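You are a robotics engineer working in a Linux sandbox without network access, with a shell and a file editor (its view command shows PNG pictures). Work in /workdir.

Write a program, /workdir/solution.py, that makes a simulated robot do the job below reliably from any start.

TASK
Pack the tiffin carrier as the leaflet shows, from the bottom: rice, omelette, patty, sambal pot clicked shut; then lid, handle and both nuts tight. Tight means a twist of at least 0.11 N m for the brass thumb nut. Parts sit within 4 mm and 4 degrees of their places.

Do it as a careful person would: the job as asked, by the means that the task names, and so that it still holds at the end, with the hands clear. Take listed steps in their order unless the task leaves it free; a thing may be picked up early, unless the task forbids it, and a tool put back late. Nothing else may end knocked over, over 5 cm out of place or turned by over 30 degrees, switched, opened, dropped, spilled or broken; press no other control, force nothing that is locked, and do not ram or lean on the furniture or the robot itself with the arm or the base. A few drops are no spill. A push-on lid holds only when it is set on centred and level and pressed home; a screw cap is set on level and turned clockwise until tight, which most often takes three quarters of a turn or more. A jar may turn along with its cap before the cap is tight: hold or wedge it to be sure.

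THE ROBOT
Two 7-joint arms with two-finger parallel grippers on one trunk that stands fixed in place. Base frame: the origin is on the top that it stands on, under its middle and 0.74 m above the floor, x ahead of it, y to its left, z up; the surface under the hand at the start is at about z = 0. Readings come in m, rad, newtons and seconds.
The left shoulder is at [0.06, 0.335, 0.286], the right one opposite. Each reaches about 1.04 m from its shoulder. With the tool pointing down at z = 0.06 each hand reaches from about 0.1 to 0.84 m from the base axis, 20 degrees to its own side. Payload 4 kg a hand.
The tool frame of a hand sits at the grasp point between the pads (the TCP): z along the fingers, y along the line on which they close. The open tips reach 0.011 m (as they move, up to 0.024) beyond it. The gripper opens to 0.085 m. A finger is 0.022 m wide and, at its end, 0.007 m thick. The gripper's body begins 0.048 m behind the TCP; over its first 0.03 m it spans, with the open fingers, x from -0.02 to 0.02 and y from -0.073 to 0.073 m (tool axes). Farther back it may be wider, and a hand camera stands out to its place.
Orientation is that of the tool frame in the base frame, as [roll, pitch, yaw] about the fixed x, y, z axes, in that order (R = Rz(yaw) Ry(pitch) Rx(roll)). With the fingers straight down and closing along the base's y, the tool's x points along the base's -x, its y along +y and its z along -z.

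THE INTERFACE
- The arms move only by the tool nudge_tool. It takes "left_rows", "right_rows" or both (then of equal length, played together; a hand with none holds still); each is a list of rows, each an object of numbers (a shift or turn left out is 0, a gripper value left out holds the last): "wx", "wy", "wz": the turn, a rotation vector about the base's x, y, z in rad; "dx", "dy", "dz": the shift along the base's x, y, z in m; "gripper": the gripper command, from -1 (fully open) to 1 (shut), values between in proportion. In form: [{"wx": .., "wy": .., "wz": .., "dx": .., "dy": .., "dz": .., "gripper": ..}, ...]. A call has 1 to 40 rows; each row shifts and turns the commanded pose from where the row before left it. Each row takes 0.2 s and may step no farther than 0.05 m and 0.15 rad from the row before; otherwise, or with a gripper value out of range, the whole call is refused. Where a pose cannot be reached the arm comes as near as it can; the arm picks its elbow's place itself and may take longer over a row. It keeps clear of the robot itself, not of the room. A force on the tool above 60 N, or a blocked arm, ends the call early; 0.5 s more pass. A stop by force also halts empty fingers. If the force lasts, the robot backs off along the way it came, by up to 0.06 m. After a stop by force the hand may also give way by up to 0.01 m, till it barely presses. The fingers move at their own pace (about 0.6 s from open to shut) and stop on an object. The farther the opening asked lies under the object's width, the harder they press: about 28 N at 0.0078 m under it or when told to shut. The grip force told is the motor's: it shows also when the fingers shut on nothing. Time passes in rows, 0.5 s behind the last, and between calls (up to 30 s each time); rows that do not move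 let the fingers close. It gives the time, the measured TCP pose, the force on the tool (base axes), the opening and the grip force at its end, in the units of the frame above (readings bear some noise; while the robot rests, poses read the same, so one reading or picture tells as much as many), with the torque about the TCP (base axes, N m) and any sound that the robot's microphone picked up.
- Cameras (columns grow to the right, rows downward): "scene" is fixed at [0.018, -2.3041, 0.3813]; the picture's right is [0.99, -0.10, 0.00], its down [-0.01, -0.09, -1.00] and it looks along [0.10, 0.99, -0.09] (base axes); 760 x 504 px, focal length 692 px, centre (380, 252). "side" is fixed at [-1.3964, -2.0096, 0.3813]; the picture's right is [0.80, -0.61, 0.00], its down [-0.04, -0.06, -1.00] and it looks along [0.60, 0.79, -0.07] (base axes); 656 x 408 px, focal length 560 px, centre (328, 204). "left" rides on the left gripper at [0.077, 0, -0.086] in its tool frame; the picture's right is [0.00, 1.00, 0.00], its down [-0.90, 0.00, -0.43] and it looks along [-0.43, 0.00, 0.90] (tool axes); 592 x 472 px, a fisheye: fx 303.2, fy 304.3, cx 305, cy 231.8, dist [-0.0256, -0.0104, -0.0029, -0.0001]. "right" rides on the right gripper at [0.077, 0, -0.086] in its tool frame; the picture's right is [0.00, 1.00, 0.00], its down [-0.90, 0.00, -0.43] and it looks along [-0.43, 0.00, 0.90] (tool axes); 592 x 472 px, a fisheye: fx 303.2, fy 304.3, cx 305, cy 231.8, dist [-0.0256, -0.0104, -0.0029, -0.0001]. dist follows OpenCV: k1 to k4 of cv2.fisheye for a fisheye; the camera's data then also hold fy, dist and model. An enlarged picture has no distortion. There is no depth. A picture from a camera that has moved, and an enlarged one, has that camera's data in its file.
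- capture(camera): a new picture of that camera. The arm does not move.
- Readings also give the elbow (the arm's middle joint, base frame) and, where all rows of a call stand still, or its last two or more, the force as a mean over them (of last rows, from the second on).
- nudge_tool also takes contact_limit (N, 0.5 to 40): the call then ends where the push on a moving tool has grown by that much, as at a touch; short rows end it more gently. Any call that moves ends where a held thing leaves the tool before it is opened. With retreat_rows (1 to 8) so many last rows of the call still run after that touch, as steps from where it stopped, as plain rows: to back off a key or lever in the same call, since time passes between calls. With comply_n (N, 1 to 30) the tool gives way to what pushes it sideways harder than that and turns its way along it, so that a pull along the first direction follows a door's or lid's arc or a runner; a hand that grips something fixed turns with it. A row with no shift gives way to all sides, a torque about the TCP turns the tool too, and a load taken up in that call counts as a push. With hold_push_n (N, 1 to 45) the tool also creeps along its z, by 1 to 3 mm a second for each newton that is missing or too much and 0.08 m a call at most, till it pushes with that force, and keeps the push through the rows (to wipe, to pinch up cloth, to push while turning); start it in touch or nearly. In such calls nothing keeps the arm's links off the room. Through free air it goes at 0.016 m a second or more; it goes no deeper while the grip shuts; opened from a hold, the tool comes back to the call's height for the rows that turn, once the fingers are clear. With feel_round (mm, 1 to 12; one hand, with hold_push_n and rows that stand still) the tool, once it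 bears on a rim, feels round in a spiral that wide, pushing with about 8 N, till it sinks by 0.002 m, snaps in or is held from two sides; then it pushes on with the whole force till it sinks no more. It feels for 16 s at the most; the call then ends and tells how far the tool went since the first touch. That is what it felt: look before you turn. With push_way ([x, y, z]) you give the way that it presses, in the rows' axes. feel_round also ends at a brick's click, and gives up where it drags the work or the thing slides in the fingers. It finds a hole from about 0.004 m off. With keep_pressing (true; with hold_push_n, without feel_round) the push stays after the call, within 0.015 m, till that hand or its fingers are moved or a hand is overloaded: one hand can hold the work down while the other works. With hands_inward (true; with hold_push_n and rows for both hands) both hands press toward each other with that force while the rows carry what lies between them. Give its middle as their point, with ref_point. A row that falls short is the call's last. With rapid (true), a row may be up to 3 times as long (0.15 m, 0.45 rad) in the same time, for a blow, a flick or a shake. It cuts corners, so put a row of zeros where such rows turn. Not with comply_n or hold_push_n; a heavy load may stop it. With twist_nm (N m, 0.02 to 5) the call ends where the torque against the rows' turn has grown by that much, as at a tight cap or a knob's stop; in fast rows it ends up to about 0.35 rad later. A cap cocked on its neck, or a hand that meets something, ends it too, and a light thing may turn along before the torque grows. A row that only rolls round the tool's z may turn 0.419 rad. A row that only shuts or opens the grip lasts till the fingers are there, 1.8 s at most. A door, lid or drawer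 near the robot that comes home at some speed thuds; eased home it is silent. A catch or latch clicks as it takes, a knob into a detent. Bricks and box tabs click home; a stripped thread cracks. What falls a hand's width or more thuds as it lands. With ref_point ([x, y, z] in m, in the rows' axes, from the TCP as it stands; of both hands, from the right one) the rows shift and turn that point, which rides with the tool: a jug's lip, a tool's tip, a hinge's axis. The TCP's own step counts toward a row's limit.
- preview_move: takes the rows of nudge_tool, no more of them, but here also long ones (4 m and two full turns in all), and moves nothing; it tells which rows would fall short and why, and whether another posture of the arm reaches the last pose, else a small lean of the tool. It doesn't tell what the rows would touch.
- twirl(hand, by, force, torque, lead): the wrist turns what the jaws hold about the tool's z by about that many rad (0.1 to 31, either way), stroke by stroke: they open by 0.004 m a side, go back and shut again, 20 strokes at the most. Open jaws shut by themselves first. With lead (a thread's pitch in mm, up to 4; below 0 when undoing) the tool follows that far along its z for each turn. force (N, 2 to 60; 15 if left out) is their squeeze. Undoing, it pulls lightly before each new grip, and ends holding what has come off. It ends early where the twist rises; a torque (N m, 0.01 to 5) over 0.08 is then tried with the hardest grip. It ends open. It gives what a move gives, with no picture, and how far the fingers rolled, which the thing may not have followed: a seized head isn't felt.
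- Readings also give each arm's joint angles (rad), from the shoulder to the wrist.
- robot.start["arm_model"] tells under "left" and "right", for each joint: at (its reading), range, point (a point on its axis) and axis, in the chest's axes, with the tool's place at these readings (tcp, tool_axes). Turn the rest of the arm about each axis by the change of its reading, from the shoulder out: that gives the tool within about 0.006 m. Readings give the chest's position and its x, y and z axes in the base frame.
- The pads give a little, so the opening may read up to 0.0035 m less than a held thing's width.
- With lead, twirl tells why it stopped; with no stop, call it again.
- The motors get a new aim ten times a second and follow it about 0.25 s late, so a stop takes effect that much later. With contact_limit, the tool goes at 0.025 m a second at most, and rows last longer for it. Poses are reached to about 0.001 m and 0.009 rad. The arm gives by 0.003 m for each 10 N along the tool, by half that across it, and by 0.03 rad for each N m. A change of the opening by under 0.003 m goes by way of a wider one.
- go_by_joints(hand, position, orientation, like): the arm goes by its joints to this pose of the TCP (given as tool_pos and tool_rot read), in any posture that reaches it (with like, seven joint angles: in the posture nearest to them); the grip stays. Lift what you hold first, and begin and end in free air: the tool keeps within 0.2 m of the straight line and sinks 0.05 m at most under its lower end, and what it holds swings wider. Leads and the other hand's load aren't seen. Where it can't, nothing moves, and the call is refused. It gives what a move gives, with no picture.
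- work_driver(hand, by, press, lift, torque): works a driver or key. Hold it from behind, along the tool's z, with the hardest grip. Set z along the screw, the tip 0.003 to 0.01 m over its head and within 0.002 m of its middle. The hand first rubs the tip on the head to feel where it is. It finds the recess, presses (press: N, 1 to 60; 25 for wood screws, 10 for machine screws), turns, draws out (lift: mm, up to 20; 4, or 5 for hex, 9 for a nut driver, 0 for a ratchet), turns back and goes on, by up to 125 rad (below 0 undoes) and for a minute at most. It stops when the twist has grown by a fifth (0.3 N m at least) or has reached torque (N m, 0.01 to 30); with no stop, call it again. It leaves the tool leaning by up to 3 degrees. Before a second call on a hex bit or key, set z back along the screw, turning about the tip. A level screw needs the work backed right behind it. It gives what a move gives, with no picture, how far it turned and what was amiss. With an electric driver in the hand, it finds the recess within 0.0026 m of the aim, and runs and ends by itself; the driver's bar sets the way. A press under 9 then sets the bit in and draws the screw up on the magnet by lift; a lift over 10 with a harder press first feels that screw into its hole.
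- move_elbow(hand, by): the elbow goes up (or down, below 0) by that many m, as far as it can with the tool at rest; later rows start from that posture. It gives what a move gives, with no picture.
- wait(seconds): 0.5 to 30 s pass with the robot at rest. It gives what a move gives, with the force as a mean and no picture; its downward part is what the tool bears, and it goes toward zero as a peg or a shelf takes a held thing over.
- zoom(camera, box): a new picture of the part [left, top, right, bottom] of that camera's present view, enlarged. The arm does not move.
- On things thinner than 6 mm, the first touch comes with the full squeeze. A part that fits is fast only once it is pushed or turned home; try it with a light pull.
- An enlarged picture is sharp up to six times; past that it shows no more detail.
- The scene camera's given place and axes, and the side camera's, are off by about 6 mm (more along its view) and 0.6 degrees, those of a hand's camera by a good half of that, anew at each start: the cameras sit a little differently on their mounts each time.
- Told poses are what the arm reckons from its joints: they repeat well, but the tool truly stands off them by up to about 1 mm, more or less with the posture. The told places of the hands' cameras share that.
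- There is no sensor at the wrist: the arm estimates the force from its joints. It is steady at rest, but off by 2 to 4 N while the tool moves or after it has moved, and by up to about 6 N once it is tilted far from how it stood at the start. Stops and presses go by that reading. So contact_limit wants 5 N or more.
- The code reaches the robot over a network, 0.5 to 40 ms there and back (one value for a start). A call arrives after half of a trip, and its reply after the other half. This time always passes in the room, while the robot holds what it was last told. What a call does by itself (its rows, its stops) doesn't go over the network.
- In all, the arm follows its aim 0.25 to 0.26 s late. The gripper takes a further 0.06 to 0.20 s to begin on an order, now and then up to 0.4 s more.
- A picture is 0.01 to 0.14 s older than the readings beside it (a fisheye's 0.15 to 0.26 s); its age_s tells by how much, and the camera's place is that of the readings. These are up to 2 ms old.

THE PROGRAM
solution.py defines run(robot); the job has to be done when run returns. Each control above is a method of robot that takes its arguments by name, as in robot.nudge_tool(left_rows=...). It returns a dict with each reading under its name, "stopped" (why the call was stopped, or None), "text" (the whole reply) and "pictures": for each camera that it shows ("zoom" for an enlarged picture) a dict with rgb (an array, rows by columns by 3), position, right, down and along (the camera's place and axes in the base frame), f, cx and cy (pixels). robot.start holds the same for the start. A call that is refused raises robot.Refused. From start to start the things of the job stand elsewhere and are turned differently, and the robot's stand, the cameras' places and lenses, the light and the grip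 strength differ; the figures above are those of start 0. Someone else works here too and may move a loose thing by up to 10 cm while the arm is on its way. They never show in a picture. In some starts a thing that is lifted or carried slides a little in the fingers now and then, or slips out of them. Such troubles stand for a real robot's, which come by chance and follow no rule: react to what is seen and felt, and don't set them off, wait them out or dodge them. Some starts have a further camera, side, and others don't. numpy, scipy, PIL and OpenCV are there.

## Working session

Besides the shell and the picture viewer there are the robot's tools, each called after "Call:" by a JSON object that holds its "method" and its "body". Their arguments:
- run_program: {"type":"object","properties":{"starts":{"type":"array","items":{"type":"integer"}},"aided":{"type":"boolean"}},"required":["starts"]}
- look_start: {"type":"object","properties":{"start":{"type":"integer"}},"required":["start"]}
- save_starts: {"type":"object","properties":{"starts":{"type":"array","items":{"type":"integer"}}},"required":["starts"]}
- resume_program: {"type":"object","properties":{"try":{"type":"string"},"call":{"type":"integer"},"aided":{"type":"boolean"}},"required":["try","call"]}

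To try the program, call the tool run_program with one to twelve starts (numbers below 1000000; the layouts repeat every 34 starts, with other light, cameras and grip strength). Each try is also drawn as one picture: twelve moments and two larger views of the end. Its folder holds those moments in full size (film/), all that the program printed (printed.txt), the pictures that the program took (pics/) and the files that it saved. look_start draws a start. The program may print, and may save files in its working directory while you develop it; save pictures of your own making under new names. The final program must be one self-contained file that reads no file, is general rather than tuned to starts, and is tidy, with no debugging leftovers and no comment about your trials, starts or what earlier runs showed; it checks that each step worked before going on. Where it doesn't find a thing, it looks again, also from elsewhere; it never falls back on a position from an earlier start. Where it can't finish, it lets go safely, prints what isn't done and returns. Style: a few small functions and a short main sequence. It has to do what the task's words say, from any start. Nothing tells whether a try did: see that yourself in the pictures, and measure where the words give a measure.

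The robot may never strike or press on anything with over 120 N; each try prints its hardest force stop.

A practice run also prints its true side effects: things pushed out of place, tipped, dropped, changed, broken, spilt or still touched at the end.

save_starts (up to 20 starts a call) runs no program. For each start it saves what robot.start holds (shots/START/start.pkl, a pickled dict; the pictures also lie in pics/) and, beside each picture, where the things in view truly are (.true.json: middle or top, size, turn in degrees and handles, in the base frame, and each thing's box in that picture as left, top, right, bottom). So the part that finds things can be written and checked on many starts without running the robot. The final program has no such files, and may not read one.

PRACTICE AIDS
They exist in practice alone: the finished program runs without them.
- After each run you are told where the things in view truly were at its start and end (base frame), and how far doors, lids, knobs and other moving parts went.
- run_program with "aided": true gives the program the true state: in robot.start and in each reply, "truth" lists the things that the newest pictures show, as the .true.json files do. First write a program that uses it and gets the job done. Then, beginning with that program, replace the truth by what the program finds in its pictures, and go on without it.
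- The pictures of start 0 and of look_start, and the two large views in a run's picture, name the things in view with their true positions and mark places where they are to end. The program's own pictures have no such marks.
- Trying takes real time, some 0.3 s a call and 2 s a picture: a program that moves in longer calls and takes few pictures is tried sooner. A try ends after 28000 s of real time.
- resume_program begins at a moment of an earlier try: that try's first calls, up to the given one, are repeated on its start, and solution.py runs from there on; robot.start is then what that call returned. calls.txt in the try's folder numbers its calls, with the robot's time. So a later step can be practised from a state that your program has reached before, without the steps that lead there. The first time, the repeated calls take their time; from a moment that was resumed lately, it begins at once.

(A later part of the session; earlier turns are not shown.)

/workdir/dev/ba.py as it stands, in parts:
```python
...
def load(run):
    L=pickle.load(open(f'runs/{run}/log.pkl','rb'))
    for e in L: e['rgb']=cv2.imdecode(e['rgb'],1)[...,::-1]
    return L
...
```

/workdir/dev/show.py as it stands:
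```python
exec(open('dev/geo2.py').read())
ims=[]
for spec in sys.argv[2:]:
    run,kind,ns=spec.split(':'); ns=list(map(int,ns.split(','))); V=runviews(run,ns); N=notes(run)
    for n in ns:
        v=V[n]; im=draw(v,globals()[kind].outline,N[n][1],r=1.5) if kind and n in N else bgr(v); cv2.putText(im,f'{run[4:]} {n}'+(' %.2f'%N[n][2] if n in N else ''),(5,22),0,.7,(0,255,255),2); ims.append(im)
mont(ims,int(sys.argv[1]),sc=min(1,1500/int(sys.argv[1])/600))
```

Call:
{"method": "run_program", "body": {"starts": [41,44,62,46,48,50,53,54,56,57,58,59]}}

```text
start 41: the program ran to its end; ended at 841 s after 471 calls; force stops 0; side effects: none; picture: runs/013_start41/film.png
truly, at the start (base frame, m): tiffin frame middle [0.161, -0.061, 0.119], turned -126.0 degrees; enamel tin middle [0.163, 0.159, 0.031], turned 174.0 degrees; enamel tin middle [0.353, 0.102, 0.031], turned 2.0 degrees; enamel tin middle [0.204, -0.246, 0.031], turned -91.0 degrees; enamel tin middle [0.359, -0.226, 0.031], turned 176.0 degrees; rice mound middle [0.334, 0.211, 0.024], turned 163.0 degrees; spring onion omelette middle [0.264, 0.415, 0.014], turned -26.0 degrees; potato patty middle [0.012, -0.218, 0.011], turned 31.0 degrees; sambal pot middle [0.327, -0.328, 0.02], turned -13.0 degrees; enamel lid middle [0.389, 0.337, 0.02], turned 91.0 degrees; carrying handle middle [0.363, -0.02, 0.032], turned 158.0 degrees; sambal pot lid middle [0.403, -0.486, 0.014], turned 139.0 degrees; brass thumb nut middle [0.268, -0.517, 0.008], turned -101.0 degrees; brass thumb nut middle [0.533, -0.408, 0.008], turned -91.0 degrees; tiffin leaflet middle [0.58, -0.062, 0.133], turned -88.0 degrees; beige prep board middle [0.286, -0.047, 0.004], turned -91.0 degrees
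truly, at the end (base frame, m): tiffin frame middle [0.161, -0.061, 0.119], turned -126.0 degrees; enamel tin middle [0.162, -0.06, 0.036], turned 53.0 degrees; enamel tin middle [0.353, 0.102, 0.031], turned 2.0 degrees; enamel tin middle [0.204, -0.246, 0.031], turned -91.0 degrees; enamel tin middle [0.359, -0.226, 0.031], turned 176.0 degrees; rice mound middle [0.166, -0.061, 0.032], turned -56.0 degrees; spring onion omelette middle [0.264, 0.415, 0.014], turned -26.0 degrees; potato patty middle [0.012, -0.218, 0.011], turned 31.0 degrees; sambal pot middle [0.327, -0.328, 0.02], turned -13.0 degrees; enamel lid middle [0.389, 0.337, 0.02], turned 91.0 degrees; carrying handle middle [0.363, -0.02, 0.032], turned 158.0 degrees; sambal pot lid middle [0.403, -0.486, 0.014], turned 139.0 degrees; brass thumb nut middle [0.268, -0.517, 0.008], turned -101.0 degrees; brass thumb nut middle [0.533, -0.408, 0.008], turned -91.0 degrees
real 1720 s, robot 841 s, calls 471, cpu 146, seated 1 ['stopped (left hand): the held thing left the tool; ', 'the rice is not where it was', 'the rice does not come to its seat', 'there is no way to take hold of the rice']

start 44: the program ran to its end; ended at 1424 s after 708 calls; force stops 0; side effects: none; picture: runs/013_start44/film.png
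truly, at the start (base frame, m): tiffin frame middle [0.313, -0.075, 0.119], turned -179.0 degrees; enamel tin middle [0.169, 0.135, 0.03], turned 169.0 degrees; enamel tin middle [0.413, 0.112, 0.031], turned -90.0 degrees; enamel tin middle [0.258, -0.255, 0.031], turned 91.0 degrees; enamel tin middle [0.413, -0.288, 0.031], turned -90.0 degrees; rice mound middle [0.149, 0.262, 0.016], turned -114.0 degrees; spring onion omelette middle [0.247, 0.345, 0.017], turned 36.0 degrees; potato patty middle [0.18, -0.466, 0.019], turned 23.0 degrees; sambal pot middle [0.122, -0.206, 0.012], turned -67.0 degrees; enamel lid middle [0.481, 0.337, 0.02], turned 119.0 degrees; carrying handle middle [0.463, -0.114, 0.032], turned -72.0 degrees; sambal pot lid middle [0.331, -0.543, 0.012], turned -123.0 degrees; brass thumb nut middle [0.282, -0.384, 0.016], turned 9.0 degrees; brass thumb nut middle [0.485, -0.512, 0.016], turned 139.0 degrees; tiffin leaflet middle [0.623, -0.081, 0.133], turned -92.0 degrees; beige prep board middle [0.338, -0.088, 0.004], turned -90.0 degrees
truly, at the end (base frame, m): tiffin frame middle [0.314, -0.08, 0.119], turned 177.0 degrees; enamel tin middle [0.315, -0.08, 0.036], turned -3.0 degrees; enamel tin middle [0.314, -0.08, 0.078], turned -3.0 degrees; enamel tin middle [0.315, -0.079, 0.12], turned -3.0 degrees; enamel tin middle [0.315, -0.079, 0.162], turned 177.0 degrees; rice mound middle [0.314, -0.079, 0.032], turned -6.0 degrees; spring onion omelette middle [0.314, -0.08, 0.067], turned -26.0 degrees; potato patty middle [0.315, -0.08, 0.111], turned 110.0 degrees; sambal pot middle [0.314, -0.08, 0.155], turned -150.0 degrees; enamel lid middle [0.314, -0.08, 0.192], turned 56.0 degrees; carrying handle middle [0.313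, -0.079, 0.228], turned -3.0 degrees; sambal pot lid middle [0.314, -0.08, 0.166], turned -24.0 degrees; brass thumb nut middle [0.38, -0.084, 0.225], turned 60.0 degrees; brass thumb nut middle [0.248, -0.076, 0.225], turned -152.0 degrees
real 3241 s, robot 1424 s, calls 708, cpu 89, seated 13 []

start 62: the program ran to its end; ended at 1650 s after 903 calls; force stops 0; side effects: none; picture: runs/013_start62/film.png
truly, at the start (base frame, m): tiffin frame middle [0.302, -0.051, 0.119], turned 58.0 degrees; enamel tin middle [0.248, 0.14, 0.031], turned 96.0 degrees; enamel tin middle [0.431, 0.185, 0.031], turned 87.0 degrees; enamel tin middle [0.258, -0.238, 0.031], turned -90.0 degrees; enamel tin middle [0.413, -0.238, 0.031], turned -90.0 degrees; rice mound middle [0.382, 0.374, 0.024], turned 71.0 degrees; spring onion omelette middle [0.583, 0.261, 0.009], turned 140.0 degrees; potato patty middle [0.033, -0.232, 0.011], turned 125.0 degrees; sambal pot middle [0.405, -0.359, 0.02], turned 49.0 degrees; enamel lid middle [0.229, 0.4, 0.02], turned 99.0 degrees; carrying handle middle [0.481, -0.067, 0.032], turned -76.0 degrees; sambal pot lid middle [0.245, -0.365, 0.014], turned -164.0 degrees; brass thumb nut middle [0.54, -0.489, 0.008], turned 166.0 degrees; brass thumb nut middle [0.146, -0.533, 0.008], turned -128.0 degrees; tiffin leaflet middle [0.633, -0.029, 0.133], turned -90.0 degrees; beige prep board middle [0.338, -0.038, 0.004], turned -90.0 degrees
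truly, at the end (base frame, m): tiffin frame middle [0.302, -0.051, 0.119], turned 58.0 degrees; enamel tin middle [0.303, -0.052, 0.036], turned 58.0 degrees; enamel tin middle [0.302, -0.051, 0.078], turned 58.0 degrees; enamel tin middle [0.303, -0.05, 0.12], turned -122.0 degrees; enamel tin middle [0.302, -0.051, 0.162], turned -122.0 degrees; rice mound middle [0.303, -0.052, 0.032], turned -1.0 degrees; spring onion omelette middle [0.302, -0.051, 0.067], turned 38.0 degrees; potato patty middle [0.303, -0.05, 0.111], turned -117.0 degrees; sambal pot middle [0.302, -0.05, 0.155], turned 98.0 degrees; enamel lid middle [0.303, -0.051, 0.192], turned 17.0 degrees; carrying handle middle [0.302, -0.052, 0.228], turned -121.0 degrees; sambal pot lid middle [0.302, -0.05, 0.166], turned -106.0 degrees; brass thumb nut middle [0.267, -0.107, 0.225], turned -116.0 degrees; brass thumb nut middle [0.337, 0.005, 0.225], turned 4.0 degrees
real 4007 s, robot 1650 s, calls 903, cpu 138, seated 13 ['the tin is not where it was', 'the handle has caught on a rod', 'the handle has caught on a rod']

start 46: the program ran to its end; ended at 1413 s after 707 calls; force stops 0; side effects: none; picture: runs/013_start46/film.png
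truly, at the start (base frame, m): tiffin frame middle [0.323, 0.212, 0.119], turned -90.0 degrees; enamel tin middle [0.234, 0.388, 0.031], turned -91.0 degrees; enamel tin middle [0.413, 0.412, 0.031], turned -90.0 degrees; enamel tin middle [0.258, 0.012, 0.031], turned -90.0 degrees; enamel tin middle [0.413, 0.012, 0.031], turned -90.0 degrees; rice mound middle [0.041, 0.49, 0.016], turned -31.0 degrees; spring onion omelette middle [0.185, 0.633, 0.017], turned -159.0 degrees; potato patty middle [0.205, 0.218, 0.019], turned -74.0 degrees; sambal pot middle [0.511, -0.109, 0.017], turned -162.0 degrees; enamel lid middle [0.337, 0.672, 0.018], turned 14.0 degrees; carrying handle middle [0.414, 0.235, 0.032], turned 87.0 degrees; sambal pot lid middle [0.116, 0.024, 0.006], turned -159.0 degrees; brass thumb nut middle [0.382, -0.188, 0.016], turned 156.0 degrees; brass thumb nut middle [0.275, -0.22, 0.016], turned 145.0 degrees; beige prep board middle [0.338, 0.212, 0.004], turned -90.0 degrees; tiffin leaflet middle [0.634, 0.187, 0.133], turned -90.0 degrees
truly, at the end (base frame, m): tiffin frame middle [0.323, 0.212, 0.119], turned -90.0 degrees; enamel tin middle [0.323, 0.211, 0.036], turned -90.0 degrees; enamel tin middle [0.323, 0.212, 0.078], turned 90.0 degrees; enamel tin middle [0.323, 0.212, 0.12], turned -90.0 degrees; enamel tin middle [0.323, 0.213, 0.162], turned -90.0 degrees; rice mound middle [0.324, 0.211, 0.032], turned 29.0 degrees; potato patty middle [0.323, 0.212, 0.111], turned -165.0 degrees; sambal pot middle [0.323, 0.213, 0.155], turned -123.0 degrees; enamel lid middle [0.322, 0.211, 0.192], turned -76.0 degrees; carrying handle middle [0.323, 0.211, 0.228], turned 90.0 degrees; sambal pot lid middle [0.323, 0.213, 0.166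], turned -130.0 degrees; brass thumb nut middle [0.323, 0.146, 0.225], turned -129.0 degrees; orange t-shirt middle [0.284, -0.642, 0.01], its own corners (two of the hem, then the upper outer ends) [[0.492, -0.809, 0.002], [0.489, -0.501, 0.014], [0.261, -0.527, 0.012], [0.259, -0.774, 0.004]], the middle of its top edge [0.083, -0.627, 0.013], 63% lying open
real 3129 s, robot 1413 s, calls 707, cpu 82, seated 13 []

start 48: the program ran to its end; ended at 1341 s after 671 calls; force stops 0; side effects: none; picture: runs/013_start48/film.png
truly, at the start (base frame, m): tiffin frame middle [0.288, 0.121, 0.119], turned 175.0 degrees; enamel tin middle [0.265, 0.276, 0.031], turned -91.0 degrees; enamel tin middle [0.408, 0.296, 0.031], turned -104.0 degrees; enamel tin middle [0.143, -0.096, 0.028], turned 62.0 degrees; enamel tin middle [0.424, -0.117, 0.031], turned -53.0 degrees; rice mound middle [0.177, 0.435, 0.021], turned 0.0 degrees; spring onion omelette middle [0.329, 0.456, 0.017], turned -75.0 degrees; potato patty middle [0.279, -0.468, 0.011], turned -114.0 degrees; sambal pot middle [0.338, -0.312, 0.02], turned 163.0 degrees; enamel lid middle [0.485, 0.495, 0.02], turned -168.0 degrees; carrying handle middle [0.456, 0.072, 0.032], turned -91.0 degrees; sambal pot lid middle [0.272, -0.13, 0.014], turned 92.0 degrees; brass thumb nut middle [0.196, -0.303, 0.016], turned 90.0 degrees; brass thumb nut middle [0.391, -0.253, 0.016], turned 100.0 degrees; beige prep board middle [0.341, 0.074, 0.004], turned -91.0 degrees; tiffin leaflet middle [0.633, 0.056, 0.133], turned -90.0 degrees
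truly, at the end (base frame, m): tiffin frame middle [0.288, 0.121, 0.119], turned 175.0 degrees; enamel tin middle [0.288, 0.122, 0.036], turned 175.0 degrees; enamel tin middle [0.288, 0.122, 0.078], turned 175.0 degrees; enamel tin middle [0.287, 0.121, 0.12], turned 175.0 degrees; enamel tin middle [0.289, 0.122, 0.162], turned -5.0 degrees; rice mound middle [0.288, 0.123, 0.032], turned 65.0 degrees; spring onion omelette middle [0.287, 0.124, 0.067], turned -161.0 degrees; potato patty middle [0.287, 0.122, 0.111], turned -27.0 degrees; sambal pot middle [0.289, 0.122, 0.155], turned -143.0 degrees; enamel lid middle [0.288, 0.121, 0.192], turned 127.0 degrees; carrying handle middle [0.288, 0.121, 0.228], turned -6.0 degrees; sambal pot lid middle [0.289, 0.122, 0.166], turned 116.0 degrees; brass thumb nut middle [0.354, 0.115, 0.225], turned -24.0 degrees; brass thumb nut middle [0.222, 0.127, 0.225], turned 144.0 degrees; orange t-shirt middle [0.284, -0.792, 0.01], its own corners (two of the hem, then the upper outer ends) [[0.492, -0.959, 0.002], [0.489, -0.651, 0.014], [0.261, -0.677, 0.012], [0.259, -0.924, 0.004]], the middle of its top edge [0.083, -0.777, 0.013], 63% lying open
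real 3111 s, robot 1342 s, calls 671, cpu 87, seated 13 []

start 50: the program ran to its end; ended at 1420 s after 737 calls; force stops 0; side effects: none; picture: runs/013_start50/film.png
truly, at the start (base frame, m): tiffin frame middle [0.323, -0.188, 0.119], turned -90.0 degrees; enamel tin middle [0.229, -0.003, 0.031], turned -92.0 degrees; enamel tin middle [0.399, -0.007, 0.031], turned -71.0 degrees; enamel tin middle [0.209, -0.379, 0.031], turned 89.0 degrees; enamel tin middle [0.187, -0.605, 0.031], turned -85.0 degrees; rice mound middle [0.111, 0.209, 0.016], turned 68.0 degrees; spring onion omelette middle [0.317, 0.23, 0.017], turned 24.0 degrees; potato patty middle [0.37, -0.705, 0.011], turned 165.0 degrees; sambal pot middle [0.377, -0.578, 0.02], turned 17.0 degrees; enamel lid middle [0.487, 0.205, 0.02], turned -156.0 degrees; carrying handle middle [0.453, -0.188, 0.032], turned -90.0 degrees; sambal pot lid middle [0.618, -0.445, 0.006], turned 47.0 degrees; brass thumb nut middle [0.461, -0.417, 0.016], turned -71.0 degrees; brass thumb nut middle [0.286, -0.601, 0.016], turned 31.0 degrees; tiffin leaflet middle [0.625, -0.111, 0.133], turned -87.0 degrees; beige prep board middle [0.338, -0.188, 0.004], turned -90.0 degrees
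truly, at the end (base frame, m): tiffin frame middle [0.321, -0.188, 0.119], turned -94.0 degrees; enamel tin middle [0.321, -0.187, 0.036], turned -94.0 degrees; enamel tin middle [0.321, -0.188, 0.078], turned -93.0 degrees; enamel tin middle [0.322, -0.188, 0.162], turned -93.0 degrees; enamel tin middle [0.321, -0.188, 0.12], turned 86.0 degrees; rice mound middle [0.322, -0.188, 0.032], turned -115.0 degrees; spring onion omelette middle [0.322, -0.188, 0.067], turned 11.0 degrees; potato patty middle [0.321, -0.188, 0.111], turned -119.0 degrees; sambal pot middle [0.324, -0.187, 0.155], turned 83.0 degrees; enamel lid middle [0.321, -0.188, 0.192], turned 160.0 degrees; carrying handle middle [0.321, -0.188, 0.228], turned -93.0 degrees; sambal pot lid middle [0.324, -0.187, 0.166], turned 124.0 degrees; brass thumb nut middle [0.317, -0.254, 0.225], turned -21.0 degrees
real 3344 s, robot 1420 s, calls 737, cpu 115, seated 13 ['the tin is not where it was']

start 53: the program ran to its end; ended at 1361 s after 752 calls; force stops 0; side effects: none; picture: runs/013_start53/film.png
truly, at the start (base frame, m): tiffin frame middle [0.277, 0.009, 0.119], turned -75.0 degrees; enamel tin middle [0.222, 0.201, 0.031], turned 25.0 degrees; enamel tin middle [0.413, 0.212, 0.031], turned -90.0 degrees; enamel tin middle [0.134, -0.178, 0.027], turned -154.0 degrees; enamel tin middle [0.413, -0.188, 0.031], turned -90.0 degrees; rice mound middle [0.159, 0.356, 0.02], turned -23.0 degrees; spring onion omelette middle [0.301, 0.461, 0.017], turned -139.0 degrees; potato patty middle [0.46, -0.459, 0.015], turned -92.0 degrees; sambal pot middle [0.369, -0.315, 0.02], turned -33.0 degrees; enamel lid middle [0.516, 0.411, 0.017], turned -89.0 degrees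; carrying handle middle [0.443, -0.015, 0.032], turned -68.0 degrees; sambal pot lid middle [0.168, -0.47, 0.006], turned -125.0 degrees; brass thumb nut middle [0.447, -0.39, 0.016], turned 71.0 degrees; brass thumb nut middle [0.25, -0.312, 0.016], turned 55.0 degrees; tiffin leaflet middle [0.623, 0.001, 0.133], turned -87.0 degrees; beige prep board middle [0.338, 0.012, 0.004], turned -90.0 degrees
truly, at the end (base frame, m): tiffin frame middle [0.277, 0.009, 0.119], turned -75.0 degrees; enamel tin middle [0.277, 0.008, 0.036], turned 105.0 degrees; enamel tin middle [0.277, 0.009, 0.078], turned -74.0 degrees; enamel tin middle [0.278, 0.009, 0.12], turned -75.0 degrees; enamel tin middle [0.277, 0.009, 0.162], turned -75.0 degrees; rice mound middle [0.277, 0.008, 0.032], turned -167.0 degrees; spring onion omelette middle [0.277, 0.009, 0.067], turned 176.0 degrees; potato patty middle [0.278, 0.009, 0.111], turned 4.0 degrees; sambal pot middle [0.277, 0.01, 0.155], turned 22.0 degrees; enamel lid middle [0.276, 0.009, 0.192], turned -155.0 degrees; carrying handle middle [0.277, 0.009, 0.228], turned -75.0 degrees; sambal pot lid middle [0.277, 0.01, 0.166], turned -11.0 degrees; brass thumb nut middle [0.294, -0.054, 0.225], turned 136.0 degrees; brass thumb nut middle [0.26, 0.073, 0.225], turned 54.0 degrees; orange t-shirt middle [0.284, -0.842, 0.01], its own corners (two of the hem, then the upper outer ends) [[0.492, -1.009, 0.002], [0.489, -0.701, 0.014], [0.261, -0.727, 0.012], [0.259, -0.974, 0.004]], the middle of its top edge [0.083, -0.827, 0.013], 63% lying open
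real 3367 s, robot 1361 s, calls 752, cpu 84, seated 13 []

start 54: the program ran to its end; ended at 1792 s after 983 calls; force stops 0; side effects: none; picture: runs/013_start54/film.png
truly, at the start (base frame, m): tiffin frame middle [0.216, 0.037, 0.119], turned -97.0 degrees; enamel tin middle [0.197, 0.23, 0.031], turned 87.0 degrees; enamel tin middle [0.402, 0.132, 0.031], turned 139.0 degrees; enamel tin middle [0.224, -0.191, 0.031], turned -42.0 degrees; enamel tin middle [0.406, -0.187, 0.031], turned -90.0 degrees; rice mound middle [0.15, 0.389, 0.02], turned -14.0 degrees; spring onion omelette middle [0.324, 0.346, 0.017], turned -155.0 degrees; potato patty middle [0.28, -0.354, 0.019], turned 75.0 degrees; sambal pot middle [0.153, -0.397, 0.016], turned 169.0 degrees; enamel lid middle [0.486, 0.348, 0.02], turned -160.0 degrees; carrying handle middle [0.413, -0.049, 0.032], turned -156.0 degrees; sambal pot lid middle [0.477, -0.444, 0.011], turned -123.0 degrees; brass thumb nut middle [0.352, -0.406, 0.016], turned 67.0 degrees; brass thumb nut middle [0.539, -0.276, 0.008], turned -111.0 degrees; tiffin leaflet middle [0.618, -0.008, 0.133], turned -90.0 degrees; beige prep board middle [0.331, 0.013, 0.004], turned -90.0 degrees
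truly, at the end (base frame, m): tiffin frame middle [0.216, 0.037, 0.119], turned -97.0 degrees; enamel tin middle [0.217, 0.037, 0.036], turned 83.0 degrees; enamel tin middle [0.217, 0.038, 0.078], turned 83.0 degrees; enamel tin middle [0.217, 0.038, 0.12], turned -97.0 degrees; enamel tin middle [0.217, 0.037, 0.162], turned -97.0 degrees; rice mound middle [0.216, 0.037, 0.032], turned 169.0 degrees; spring onion omelette middle [0.216, 0.037, 0.067], turned 168.0 degrees; potato patty middle [0.217, 0.038, 0.111], turned 114.0 degrees; sambal pot middle [0.219, 0.039, 0.155], turned 129.0 degrees; enamel lid middle [0.216, 0.038, 0.192], turned 133.0 degrees; carrying handle middle [0.217, 0.037, 0.228], turned -97.0 degrees; sambal pot lid middle [0.219, 0.039, 0.166], turned 26.0 degrees; brass thumb nut middle [0.224, 0.102, 0.225], turned 157.0 degrees; brass thumb nut middle [0.208, -0.028, 0.225], turned -106.0 degrees; orange t-shirt middle [0.284, -0.842, 0.01], its own corners (two of the hem, then the upper outer ends) [[0.492, -1.009, 0.002], [0.489, -0.701, 0.014], [0.261, -0.727, 0.012], [0.259, -0.974, 0.004]], the middle of its top edge [0.083, -0.827, 0.013], 63% lying open
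real 4059 s, robot 1792 s, calls 983, cpu 146, seated 13 ['the tin is not where it was', 'stopped in row 13 (right hand): the held thing left', 'stopped in row 4 (right hand): the held thing left ', 'the pot lid is not where it was']

start 56: the program ran to its end; ended at 1598 s after 814 calls; force stops 0; side effects: none; picture: runs/013_start56/film.png
truly, at the start (base frame, m): tiffin frame middle [0.338, 0.241, 0.119], turned -165.0 degrees; enamel tin middle [0.248, 0.386, 0.031], turned -2.0 degrees; enamel tin middle [0.413, 0.412, 0.031], turned -90.0 degrees; enamel tin middle [0.183, -0.012, 0.031], turned 160.0 degrees; enamel tin middle [0.413, 0.012, 0.031], turned -90.0 degrees; rice mound middle [0.19, 0.558, 0.024], turned 117.0 degrees; spring onion omelette middle [0.191, 0.656, 0.017], turned -87.0 degrees; potato patty middle [0.071, -0.154, 0.011], turned -72.0 degrees; sambal pot middle [0.409, -0.11, 0.02], turned -107.0 degrees; enamel lid middle [0.462, 0.599, 0.02], turned -122.0 degrees; carrying handle middle [0.163, 0.235, 0.028], turned -87.0 degrees; sambal pot lid middle [0.478, -0.194, 0.014], turned 65.0 degrees; brass thumb nut middle [0.384, -0.237, 0.016], turned 5.0 degrees; brass thumb nut middle [0.304, 0.053, 0.016], turned 129.0 degrees; tiffin leaflet middle [0.62, 0.154, 0.133], turned -91.0 degrees; beige prep board middle [0.338, 0.212, 0.004], turned -90.0 degrees
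truly, at the end (base frame, m): tiffin frame middle [0.338, 0.241, 0.119], turned -165.0 degrees; enamel tin middle [0.338, 0.242, 0.036], turned 15.0 degrees; enamel tin middle [0.338, 0.241, 0.078], turned -165.0 degrees; enamel tin middle [0.339, 0.241, 0.12], turned 15.0 degrees; enamel tin middle [0.338, 0.241, 0.162], turned 15.0 degrees; spring onion omelette middle [0.338, 0.24, 0.067], turned 159.0 degrees; potato patty middle [0.339, 0.239, 0.111], turned 3.0 degrees; sambal pot middle [0.338, 0.241, 0.155], turned -71.0 degrees; enamel lid middle [0.338, 0.242, 0.192], turned -167.0 degrees; carrying handle middle [0.338, 0.241, 0.228], turned -165.0 degrees; sambal pot lid middle [0.338, 0.241, 0.166], turned 110.0 degrees; brass thumb nut middle [0.274, 0.224, 0.225], turned 60.0 degrees; brass thumb nut middle [0.402, 0.259, 0.225], turned -165.0 degrees; orange t-shirt middle [0.284, -0.642, 0.01], its own corners (two of the hem, then the upper outer ends) [[0.492, -0.809, 0.002], [0.489, -0.501, 0.014], [0.261, -0.527, 0.012], [0.259, -0.774, 0.004]], the middle of its top edge [0.083, -0.627, 0.013], 63% lying open
real 3477 s, robot 1598 s, calls 814, cpu 138, seated 13 ['the tin is not where it was']

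start 57: the program ran to its end; ended at 1438 s after 731 calls; force stops 0; side effects: none; picture: runs/013_start57/film.png
truly, at the start (base frame, m): tiffin frame middle [0.229, 0.051, 0.119], turned -165.0 degrees; enamel tin middle [0.254, 0.213, 0.031], turned -90.0 degrees; enamel tin middle [0.421, 0.175, 0.031], turned 175.0 degrees; enamel tin middle [0.134, -0.136, 0.027], turned -83.0 degrees; enamel tin middle [0.413, -0.167, 0.031], turned 22.0 degrees; rice mound middle [0.086, 0.18, 0.016], turned -35.0 degrees; spring onion omelette middle [0.264, 0.427, 0.017], turned 165.0 degrees; potato patty middle [0.237, -0.533, 0.011], turned -45.0 degrees; sambal pot middle [0.283, -0.317, 0.02], turned -99.0 degrees; enamel lid middle [0.412, 0.448, 0.02], turned -165.0 degrees; carrying handle middle [0.412, -0.015, 0.032], turned -179.0 degrees; sambal pot lid middle [0.345, -0.399, 0.014], turned 166.0 degrees; brass thumb nut middle [0.18, -0.372, 0.016], turned 142.0 degrees; brass thumb nut middle [0.428, -0.482, 0.008], turned 166.0 degrees; beige prep board middle [0.335, 0.013, 0.004], turned -90.0 degrees; tiffin leaflet middle [0.624, 0.027, 0.133], turned -91.0 degrees
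truly, at the end (base frame, m): tiffin frame middle [0.229, 0.051, 0.119], turned -165.0 degrees; enamel tin middle [0.23, 0.051, 0.036], turned 15.0 degrees; enamel tin middle [0.23, 0.051, 0.078], turned -166.0 degrees; enamel tin middle [0.229, 0.05, 0.12], turned 15.0 degrees; enamel tin middle [0.229, 0.051, 0.162], turned 15.0 degrees; rice mound middle [0.231, 0.05, 0.032], turned -1.0 degrees; spring onion omelette middle [0.229, 0.051, 0.067], turned 100.0 degrees; potato patty middle [0.228, 0.05, 0.111], turned 71.0 degrees; sambal pot middle [0.228, 0.049, 0.155], turned -33.0 degrees; enamel lid middle [0.229, 0.05, 0.192], turned 130.0 degrees; carrying handle middle [0.229, 0.05, 0.228], turned -165.0 degrees; sambal pot lid middle [0.228, 0.049, 0.166], turned -119.0 degrees; brass thumb nut middle [0.292, 0.067, 0.225], turned 30.0 degrees; brass thumb nut middle [0.165, 0.034, 0.225], turned -110.0 degrees; orange t-shirt middle [0.284, -0.842, 0.01], its own corners (two of the hem, then the upper outer ends) [[0.492, -1.009, 0.002], [0.489, -0.701, 0.014], [0.261, -0.727, 0.012], [0.259, -0.974, 0.004]], the middle of its top edge [0.083, -0.827, 0.013], 63% lying open
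real 3577 s, robot 1438 s, calls 731, cpu 96, seated 13 []

start 58: the program ran to its end; ended at 1450 s after 745 calls; force stops 0; side effects: none; picture: runs/013_start58/film.png
truly, at the start (base frame, m): tiffin frame middle [0.236, 0.071, 0.119], turned 9.0 degrees; enamel tin middle [0.196, 0.257, 0.031], turned 86.0 degrees; enamel tin middle [0.415, 0.256, 0.031], turned -91.0 degrees; enamel tin middle [0.134, -0.102, 0.027], turned 7.0 degrees; enamel tin middle [0.375, -0.151, 0.031], turned 156.0 degrees; rice mound middle [0.38, 0.451, 0.024], turned 67.0 degrees; spring onion omelette middle [0.253, 0.491, 0.017], turned -115.0 degrees; potato patty middle [0.099, -0.228, 0.011], turned -5.0 degrees; sambal pot middle [0.483, -0.391, 0.02], turned 29.0 degrees; enamel lid middle [0.494, 0.424, 0.02], turned 178.0 degrees; carrying handle middle [0.451, 0.055, 0.032], turned -91.0 degrees; sambal pot lid middle [0.202, -0.366, 0.014], turned -3.0 degrees; brass thumb nut middle [0.239, -0.201, 0.016], turned -91.0 degrees; brass thumb nut middle [0.267, -0.463, 0.008], turned 99.0 degrees; beige prep board middle [0.336, 0.058, 0.004], turned -91.0 degrees; tiffin leaflet middle [0.628, 0.09, 0.133], turned -90.0 degrees
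truly, at the end (base frame, m): tiffin frame middle [0.237, 0.067, 0.119], turned 5.0 degrees; enamel tin middle [0.238, 0.068, 0.036], turned 5.0 degrees; enamel tin middle [0.238, 0.067, 0.078], turned 5.0 degrees; enamel tin middle [0.237, 0.067, 0.12], turned -175.0 degrees; enamel tin middle [0.237, 0.067, 0.162], turned -175.0 degrees; rice mound middle [0.237, 0.068, 0.032], turned -9.0 degrees; spring onion omelette middle [0.238, 0.068, 0.067], turned 139.0 degrees; potato patty middle [0.238, 0.067, 0.111], turned -13.0 degrees; sambal pot middle [0.237, 0.066, 0.155], turned 103.0 degrees; enamel lid middle [0.237, 0.067, 0.192], turned 112.0 degrees; carrying handle middle [0.237, 0.067, 0.228], turned -175.0 degrees; sambal pot lid middle [0.237, 0.066, 0.166], turned -68.0 degrees; brass thumb nut middle [0.171, 0.062, 0.225], turned -165.0 degrees; orange t-shirt middle [0.284, -0.792, 0.01], its own corners (two of the hem, then the upper outer ends) [[0.492, -0.959, 0.002], [0.489, -0.651, 0.014], [0.261, -0.677, 0.012], [0.259, -0.924, 0.004]], the middle of its top edge [0.083, -0.777, 0.013], 63% lying open
real 3301 s, robot 1450 s, calls 745, cpu 90, seated 13 []

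start 59: the program ran to its end; ended at 742 s after 297 calls; force stops 0; side effects: none; picture: runs/013_start59/film.png
truly, at the start (base frame, m): tiffin frame middle [0.301, 0.166, 0.119], turned 7.0 degrees; enamel tin middle [0.183, 0.492, 0.031], turned 177.0 degrees; enamel tin middle [0.411, 0.459, 0.031], turned 171.0 degrees; enamel tin middle [0.138, -0.023, 0.027], turned 112.0 degrees; enamel tin middle [0.42, -0.016, 0.031], turned 171.0 degrees; rice mound middle [0.16, 0.267, 0.02], turned 154.0 degrees; spring onion omelette middle [0.206, 0.666, 0.016], turned -25.0 degrees; potato patty middle [0.158, -0.201, 0.015], turned -149.0 degrees; sambal pot middle [0.36, -0.251, 0.017], turned 16.0 degrees; enamel lid middle [0.452, 0.634, 0.02], turned -42.0 degrees; carrying handle middle [0.381, 0.075, 0.032], turned 1.0 degrees; sambal pot lid middle [0.567, -0.2, 0.006], turned 46.0 degrees; brass thumb nut middle [0.455, -0.172, 0.016], turned 106.0 degrees; brass thumb nut middle [0.393, -0.127, 0.016], turned 23.0 degrees; beige prep board middle [0.338, 0.212, 0.004], turned -90.0 degrees; tiffin leaflet middle [0.626, 0.214, 0.133], turned -92.0 degrees
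truly, at the end (base frame, m): tiffin frame middle [0.301, 0.166, 0.119], turned 7.0 degrees; enamel tin middle [0.127, 0.786, 0.023], turned 3.0 degrees; enamel tin middle [0.411, 0.459, 0.031], turned 171.0 degrees; enamel tin middle [0.138, -0.023, 0.027], turned 112.0 degrees; enamel tin middle [0.42, -0.016, 0.031], turned 171.0 degrees; rice mound middle [0.16, 0.267, 0.02], turned 154.0 degrees; spring onion omelette middle [0.206, 0.666, 0.016], turned -25.0 degrees; potato patty middle [0.158, -0.201, 0.015], turned -149.0 degrees; sambal pot middle [0.36, -0.251, 0.017], turned 16.0 degrees; enamel lid middle [0.452, 0.634, 0.02], turned -42.0 degrees; carrying handle middle [0.381, 0.075, 0.032], turned 1.0 degrees; sambal pot lid middle [0.567, -0.2, 0.006], turned 46.0 degrees; brass thumb nut middle [0.455, -0.172, 0.016], turned 106.0 degrees; brass thumb nut middle [0.393, -0.127, 0.016], turned 23.0 degrees; orange t-shirt middle [0.284, -0.642, 0.01], its own corners (two of the hem, then the upper outer ends) [[0.492, -0.809, 0.002], [0.489, -0.501, 0.014], [0.261, -0.527, 0.012], [0.259, -0.774, 0.004]], the middle of its top edge [0.083, -0.627, 0.013], 63% lying open
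real 1492 s, robot 742 s, calls 297, cpu 304, seated 0 ['the tin is not where it was', 'there is no way to take hold of the tin', 'there is no way to take hold of the tin', 'there is no way to take hold of the tin']
```

```bash
cd /workdir; cut -c1-210 runs/013_start41/out.txt | tail -n +12 | head -90; echo; cut -c1-200 runs/013_start59/out.txt | head -40
```

```text
[60 112s]   lower -0.8 F [-0.8, 1.2, 0.9] off [ 0.05 -0.01] stop
[64 116s]   locate tin 0.60 at [163.17 -61.52  12.49] tilt 1.1 moved 1.4
[64 116s]  seated [   0.06   -1.39    4.59   -0.05   -1.09 -179.17]
[64 116s] PACK rice
[64 116s]  plan rice left lean 0 
[73 138s]   locate rice 0.74 at [334.33 210.36   8.  ] tilt 0.0 moved 0.3
[85 154s]   squeeze w 54.8 g 3.9
[89 160s]   ! go_by_joints thud stopped (left hand): the held thing left the tool; the commanded pose is now the measured one
Trouble: stopped (left hand): the held thing left the tool; the commanded pose is now the measured one
[97 169s]   MISSING locate 0.38 [153.36 -84.28  16.9 ]
[97 169s]  on carrier? False 0.38
[115 196s] survey 12 board [286.55 -47.95  -0.68] frame [162.04 -60.74  53.7 ]
[115 196s] PACK rice
[115 196s]  plan rice left lean 0 
[121 228s]   MISSING locate 0.13 [353.9  219.02   8.02]
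Trouble: the rice is not where it was
[129 238s]   MISSING locate 0.39 [178.61 -81.85  16.9 ]
[129 238s]  on carrier? False 0.39
[163 299s] survey 12 board [286.32 -48.02  -0.61] frame [162.04 -60.74  53.7 ]
[163 299s] PACK rice
[163 299s]  plan rice left lean 0 
[169 330s]   locate rice 0.43 at [352.54 224.96   7.98] tilt 0.1 moved 10.8
[174 337s]   squeeze w 57.0 g 3.5
[181 348s]   hold 0.47 [-3.32 -0.17  1.4   0.    0.   -0.  ] at [164.58 -64.5  305.42] tilt 0.4 g 2.3
[184 350s]   locate tin 0.78 at [161.8  -60.68  13.  ] tilt 0.1 moved 1.6
[187 352s]   hold 0.48 [ 0.06 -0.1  -0.16  0.    0.   -0.  ] at [164.35 -64.71 254.56] tilt 0.4 g 2.7
[192 364s]   hold 0.52 [ 0.18 -0.15 -0.11 -0.11 -0.   -0.  ] at [161.71 -60.58  28.95] tilt 0.5 g 2.8
[194 367s]   lower 3.4 F [1.3, -0.8, 3.5] off [-0.4   0.51] 
[198 371s]   locate rice 0.46 at [158.23 -57.23  16.87] tilt 0.6 moved 4.4
[198 371s]  plan rice left lean 1 
[201 374s]   locate rice 0.47 at [158.15 -57.39  16.86] tilt 0.6 moved 0.2
[206 382s]   squeeze w 55.9 g 4.4
[213 388s]   hold 0.57 [-4.96  0.03  6.76  0.    0.    0.  ] at [163.56 -65.32 310.5 ] tilt 0.6 g 4.3
[216 390s]   locate tin 0.77 at [161.71 -60.42  12.78] tilt 0.2 moved 0.3
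[219 393s]   hold 0.62 [ 0.21  0.06 -0.37  0.    0.    0.  ] at [164.02 -65.26 254.63] tilt 0.6 g 4.6
[224 405s]   hold 0.62 [ 0.34 -0.09 -0.32  0.    0.   -0.  ] at [161.39 -60.01  28.06] tilt 0.5 g 4.1
[228 410s]   lower 4.2 F [-0.6, -0.3, 5.5] off [ 0.16 -0.52] 
[232 414s]   locate rice 0.45 at [157.51 -57.65  16.9 ] tilt 0.6 moved 5.5
[232 414s]  plan rice left lean 1 
[235 417s]   locate rice 0.47 at [157.72 -57.5   16.89] tilt 0.6 moved 0.3
[239 424s]   squeeze w 56.2 g 3.2
[245 430s]   hold 0.62 [-5.    0.03  6.86 -0.    0.    0.  ] at [163.7  -64.98 310.97] tilt 0.3 g 3.3
[248 432s]   locate tin 0.77 at [161.81 -60.47  12.94] tilt 0.0 moved 0.1
[251 434s]   hold 0.60 [ 0.26  0.21 -0.32  0.    0.   -0.11] at [163.95 -64.71 255.06] tilt 0.9 g 3.1
[257 448s]   hold 0.60 [ 0.07 -0.01  0.04  0.   -0.11 -0.  ] at [161.29 -60.76  28.59] tilt 0.3 g 2.7
[259 450s]   lower 3.0 F [-1.1, -1.5, 2.9] off [-0.15 -0.13] 
[263 454s]   locate rice 0.45 at [157.54 -56.83  16.87] tilt 0.3 moved 5.6
[263 454s]  plan rice left lean 0 
[266 458s]   locate rice 0.46 at [157.68 -56.2   16.81] tilt 0.3 moved 0.6
[271 465s]   squeeze w 55.9 g 4.1
[278 472s]   hold 0.60 [-5.18  0.02  7.06 -0.    0.    0.  ] at [162.97 -65.39 311.46] tilt 0.4 g 4.5
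[281 475s]   locate tin 0.75 at [162.31 -60.71  12.79] tilt 0.5 moved 0.6
[284 477s]   hold 0.61 [ 0.25  0.1  -0.34  0.   -0.06 -0.  ] at [162.86 -65.72 254.64] tilt 0.4 g 4.6
[289 490s]   hold 0.67 [-6.69 -0.03  4.92  0.   -0.   -0.  ] at [164.5  -67.95  33.16] tilt 0.4 g 4.4
[293 494s]   lower 5.5 F [0.0, -2.6, 5.6] off [ 0.24 -0.42] 
Trouble: the rice does not come to its seat
[294 495s]  set down [160.7 -62.7  42.5]
[301 507s]   lower 1.5 F [-1.1, 0.3, 1.9] off [-0.4 -0.1] 
[309 515s]   locate rice 0.55 at [158.99 -59.77  16.88] tilt 0.4 moved 3.4
[309 515s]  on carrier? True 0.55
[309 515s] PACK rice
[309 515s]  plan rice left lean 0 
[314 526s]   locate rice 0.42 at [153.37 -61.89  16.85] tilt 0.4 moved 6.0
[314 526s]  plan rice right lean 0 
[325 558s]   locate rice 0.42 at [154.04 -67.98  16.83] tilt 0.4 moved 6.1
Trouble: there is no way to take hold of the rice
[338 589s]   locate rice 0.55 at [158.7  -59.7   16.88] tilt 0.5 moved 3.7
[338 589s]  on carrier? True 0.55
[338 589s] PACK rice
[338 589s]  plan rice right lean 0 
[349 611s]   MISSING locate 0.32 [165.39 -70.    16.96]
Trouble: the rice is not where it was
[386 681s] survey 12 board [286.17 -47.6   -0.58] frame [161.19 -59.93  53.7 ]
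[386 681s] PACK rice
[386 681s]  plan rice right lean 0 
[391 706s]   MISSING locate 0.24 [368.44  27.86   7.99]
Trouble: the rice is not where it was
[404 728s]   locate rice 0.54 at [158.62 -59.95  16.89] tilt 0.5 moved 3.7
[404 728s]  on carrier? True 0.54
[404 728s] PACK rice
[404 728s]  plan rice right lean 0 
[415 750s]   locate rice 0.42 at [167.76 -62.64  16.91] tilt 0.5 moved 9.5
[420 758s]   squeeze w 57.0 g 4.4
[426 764s]   hold 0.44 [-3.03 -0.01  4.35  0.   -0.    0.  ] at [159.8  -60.54 308.13] tilt 0.6 g 4.1
[429 767s]   locate tin 0.75 at [162.21 -59.89  12.64] tilt 1.1 moved 0.8
[432 769s]   hold 0.54 [-7.28 -0.02  6.35  0.    0.   -0.  ] at [151.26 -59.19 260.84] tilt 0.4 g 4.8
[438 783s]   hold 0.64 [-0.48  0.1   0.29  0.    0.   -0.  ] at [162.29 -59.74  28.93] tilt 0.4 g 4.3
[442 787s]   lower 4.5 F [1.4, 1.8, 8.4] off [-0.48  0.34] 
[446 792s]   MISSING locate 0.39 [172.7  -57.85  16.96]
Trouble: the rice is not where it was

[21 35s] survey 13 board [335.76 214.86   0.09] frame [299.9  167.05   6.95]
[21 35s] PACK tin
[21 35s]  plan tin left lean 18 relay
[28 77s]   locate tin 0.65 at [182.01 490.56   7.73] tilt 0.4 moved 4.0
[35 86s]   squeeze w 4.4 g 27.7
[37 88s]  set down [ 38.46 773.01  46.82]
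[45 106s]   lower -0.3 F [1.2, -0.1, -0.8] off [ 0.64 -0.21] stop
[47 109s]  plan tin left lean 0 
[53 125s]   MISSING locate 0.25 [ 82.2  739.21   0.06]
Trouble: the tin is not where it was
[84 181s] survey 13 board [336.55 215.45  -0.09] frame [300.  166.8   6.7]
[84 181s] PACK tin
Trouble: there is no way to take hold of the tin
[118 256s] survey 13 board [336.91 214.81  -0.12] frame [300.27 166.37   6.66]
[118 256s] PACK tin
Trouble: there is no way to take hold of the tin
[151 335s] survey 13 board [336.99 214.86  -0.11] frame [300.06 166.98   6.68]
[151 335s] PACK tin
Trouble: there is no way to take hold of the tin
[184 415s] survey 13 board [336.99 215.21  -0.1 ] frame [299.9  166.58   6.54]
[184 415s] PACK tin
Trouble: there is no way to take hold of the tin
[217 501s] survey 13 board [336.65 214.36  -0.13] frame [300.03 166.74   6.79]
[217 501s] PACK tin
Trouble: there is no way to take hold of the tin
[251 586s] survey 13 board [336.67 214.41  -0.09] frame [300.16 166.84   6.74]
[251 586s] PACK tin
Trouble: there is no way to take hold of the tin
[284 677s] survey 13 board [336.99 215.07  -0.14] frame [300.03 166.89   6.6 ]
[284 677s] PACK tin
[284 677s]  plan tin left lean 0 relay
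[292 723s]   locate tin 0.80 at [127.53 785.43  -0.58] tilt 0.3 moved 2.9
Trouble: there is no way to take hold of the tin
Not done: tin, rice, tin, omelette, tin, patty, tin, sambal pot, pot lid, lid, handle, nut, nut
```

View /workdir/runs/013_start59/film.png

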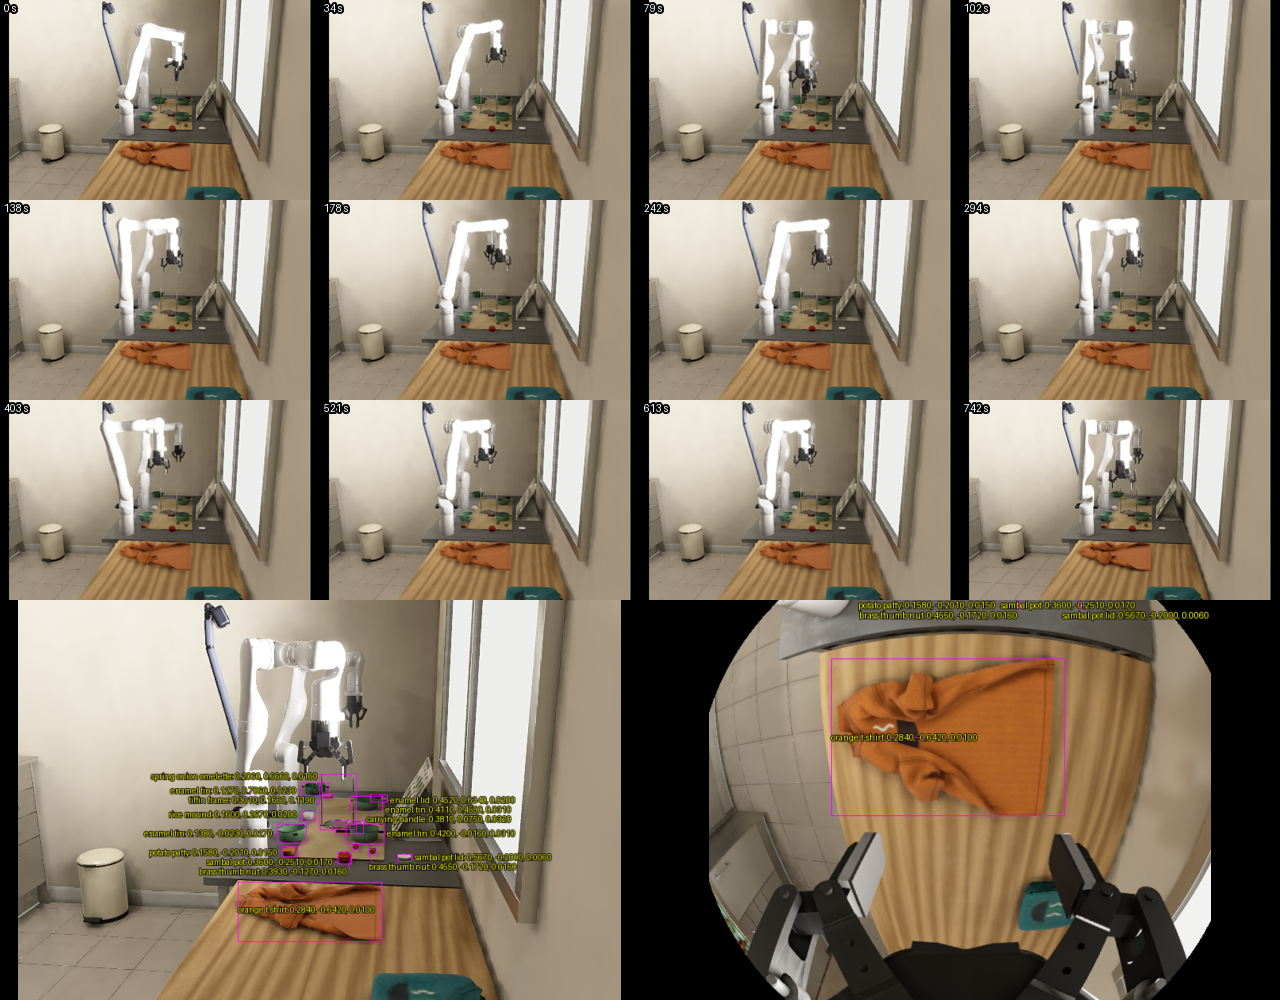

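```bash
cd /workdir; python dev/show.py 4 013_start41:RICE:73,121,169,181,198,213,309,446
```

```text
(no output)
```

View /workdir/dev/a.png

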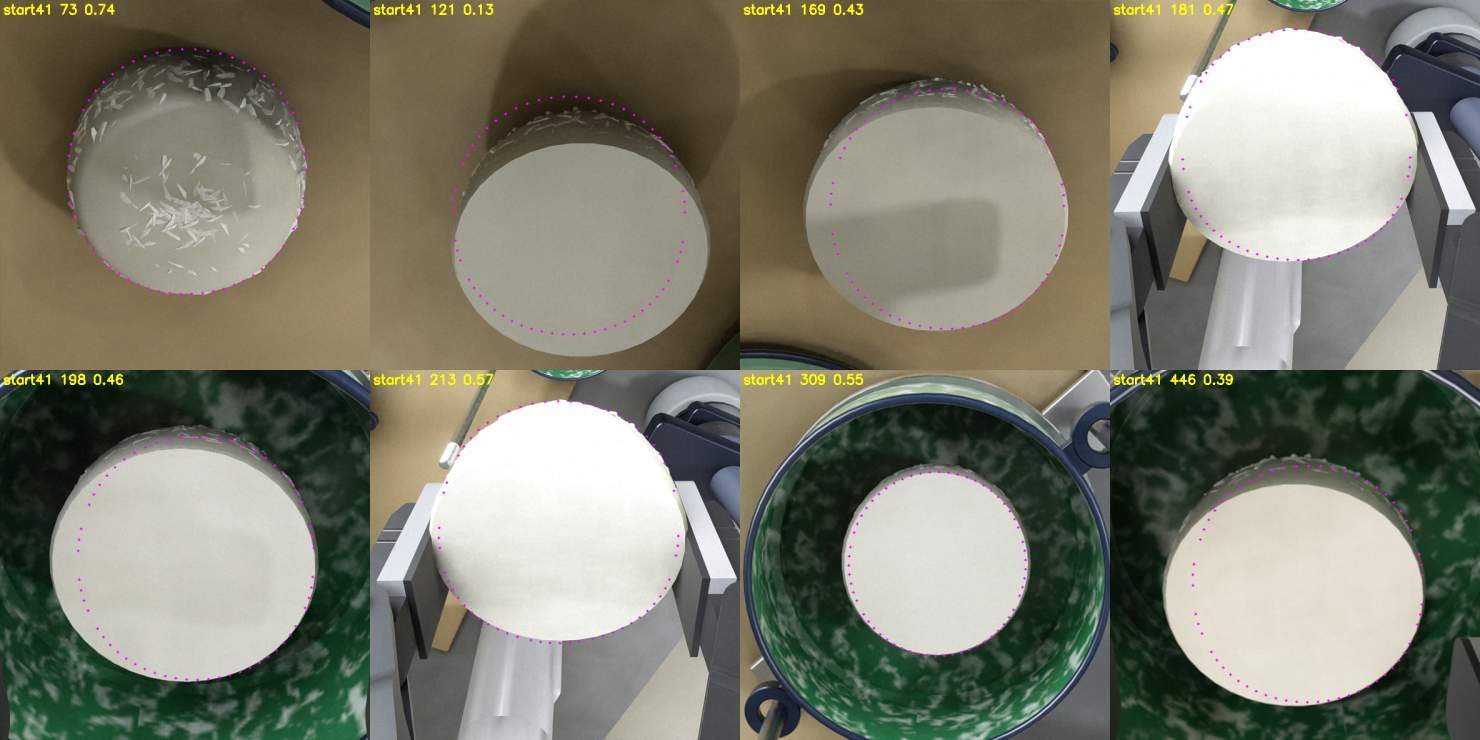

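```bash
cd /workdir; cat > dev/drops.py <<'E'
import sys,glob,pickle,re,numpy as np
for r in sorted(sum([glob.glob(f'runs/{a}*') for a in sys.argv[1:]],[])):
    try: L=pickle.load(open(r+'/spy.pkl','rb')); T=open(r+'/out.txt').read().split('\n')
    except Exception: continue
    kind=None; sq=None
    for l in T:
        m=re.match(r'\[(\d+) (\d+)s\]\s+(.*)',l)
        if not m: continue
        if m[3].startswith('PACK'): kind=m[3][5:]
        if m[3].startswith('squeeze'): sq=int(m[2])
        if 'thud' in m[3]:
            n=int(m[1]); e=L[n][2]; h='left' if 'left hand' in m[3] else 'right'
            tl={}
            for _,_,f in L[n+1:n+45]:
                for t in f.get('truth') or []:
                    if t.get('tilt',0)>30 and 'leaflet' not in t['name']: tl[t['name']]=t['tilt']
            print(r[5:],n,kind,L[n][0],'t+%d'%(int(m[2])-(sq or 0)),'at',np.round(e[h+'_tool_pos'],2),tl)
E
python dev/drops.py 009 010 011 012 013
```

```text
009_start13 210 omelette go_by_joints t+7 at [0.47 0.25 0.33] {}
009_start13 392 tin nudge_tool t+4 at [ 0.47 -0.2   0.33] {}
009_start9 82 rice go_by_joints t+6 at [0.28 0.4  0.34] {'brass thumb nut': 90}
010_start30 597 nut nudge_tool t+4 at [ 0.47 -0.59  0.28] {'brass thumb nut': 68}
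010_start31 177 rice go_by_joints t+213 at [0.37 0.56 0.39] {}
010_start4 112 rice nudge_tool t+11 at [ 0.34 -0.62  0.38] {}
010_start4 175 rice nudge_tool t+24 at [0.25 0.04 0.16] {}
010_start5 88 rice go_by_joints t+9 at [0.34 0.01 0.33] {}
010_start6 577 nut nudge_tool t+3 at [ 0.34 -0.62  0.38] {}
010_start9 650 handle nudge_tool t+50 at [ 0.34 -0.62  0.38] {'brass thumb nut': 90}
010_start9 747 handle nudge_tool t+67 at [ 0.34 -0.62  0.38] {'brass thumb nut': 90}
010_start9 757 handle go_by_joints t+8 at [0.49 0.34 0.33] {}
012_start10 49 tin nudge_tool t+31 at [ 0.3  -0.02  0.28] {}
012_start13 299 patty nudge_tool t+3 at [ 0.17 -0.52  0.17] {}
012_start13 336 patty go_by_joints t+7 at [ 0.39 -0.59  0.33] {}
012_start28 466 pot lid go_by_joints t+8 at [ 0.38 -0.1   0.33] {}
012_start31 352 omelette go_by_joints t+5 at [0.42 0.46 0.33] {}
012_start5 111 rice go_by_joints t+6 at [0.43 0.39 0.33] {}
012_start5 165 rice nudge_tool t+18 at [0.34 0.03 0.26] {}
013_start41 89 rice go_by_joints t+6 at [0.35 0.17 0.33] {}
```

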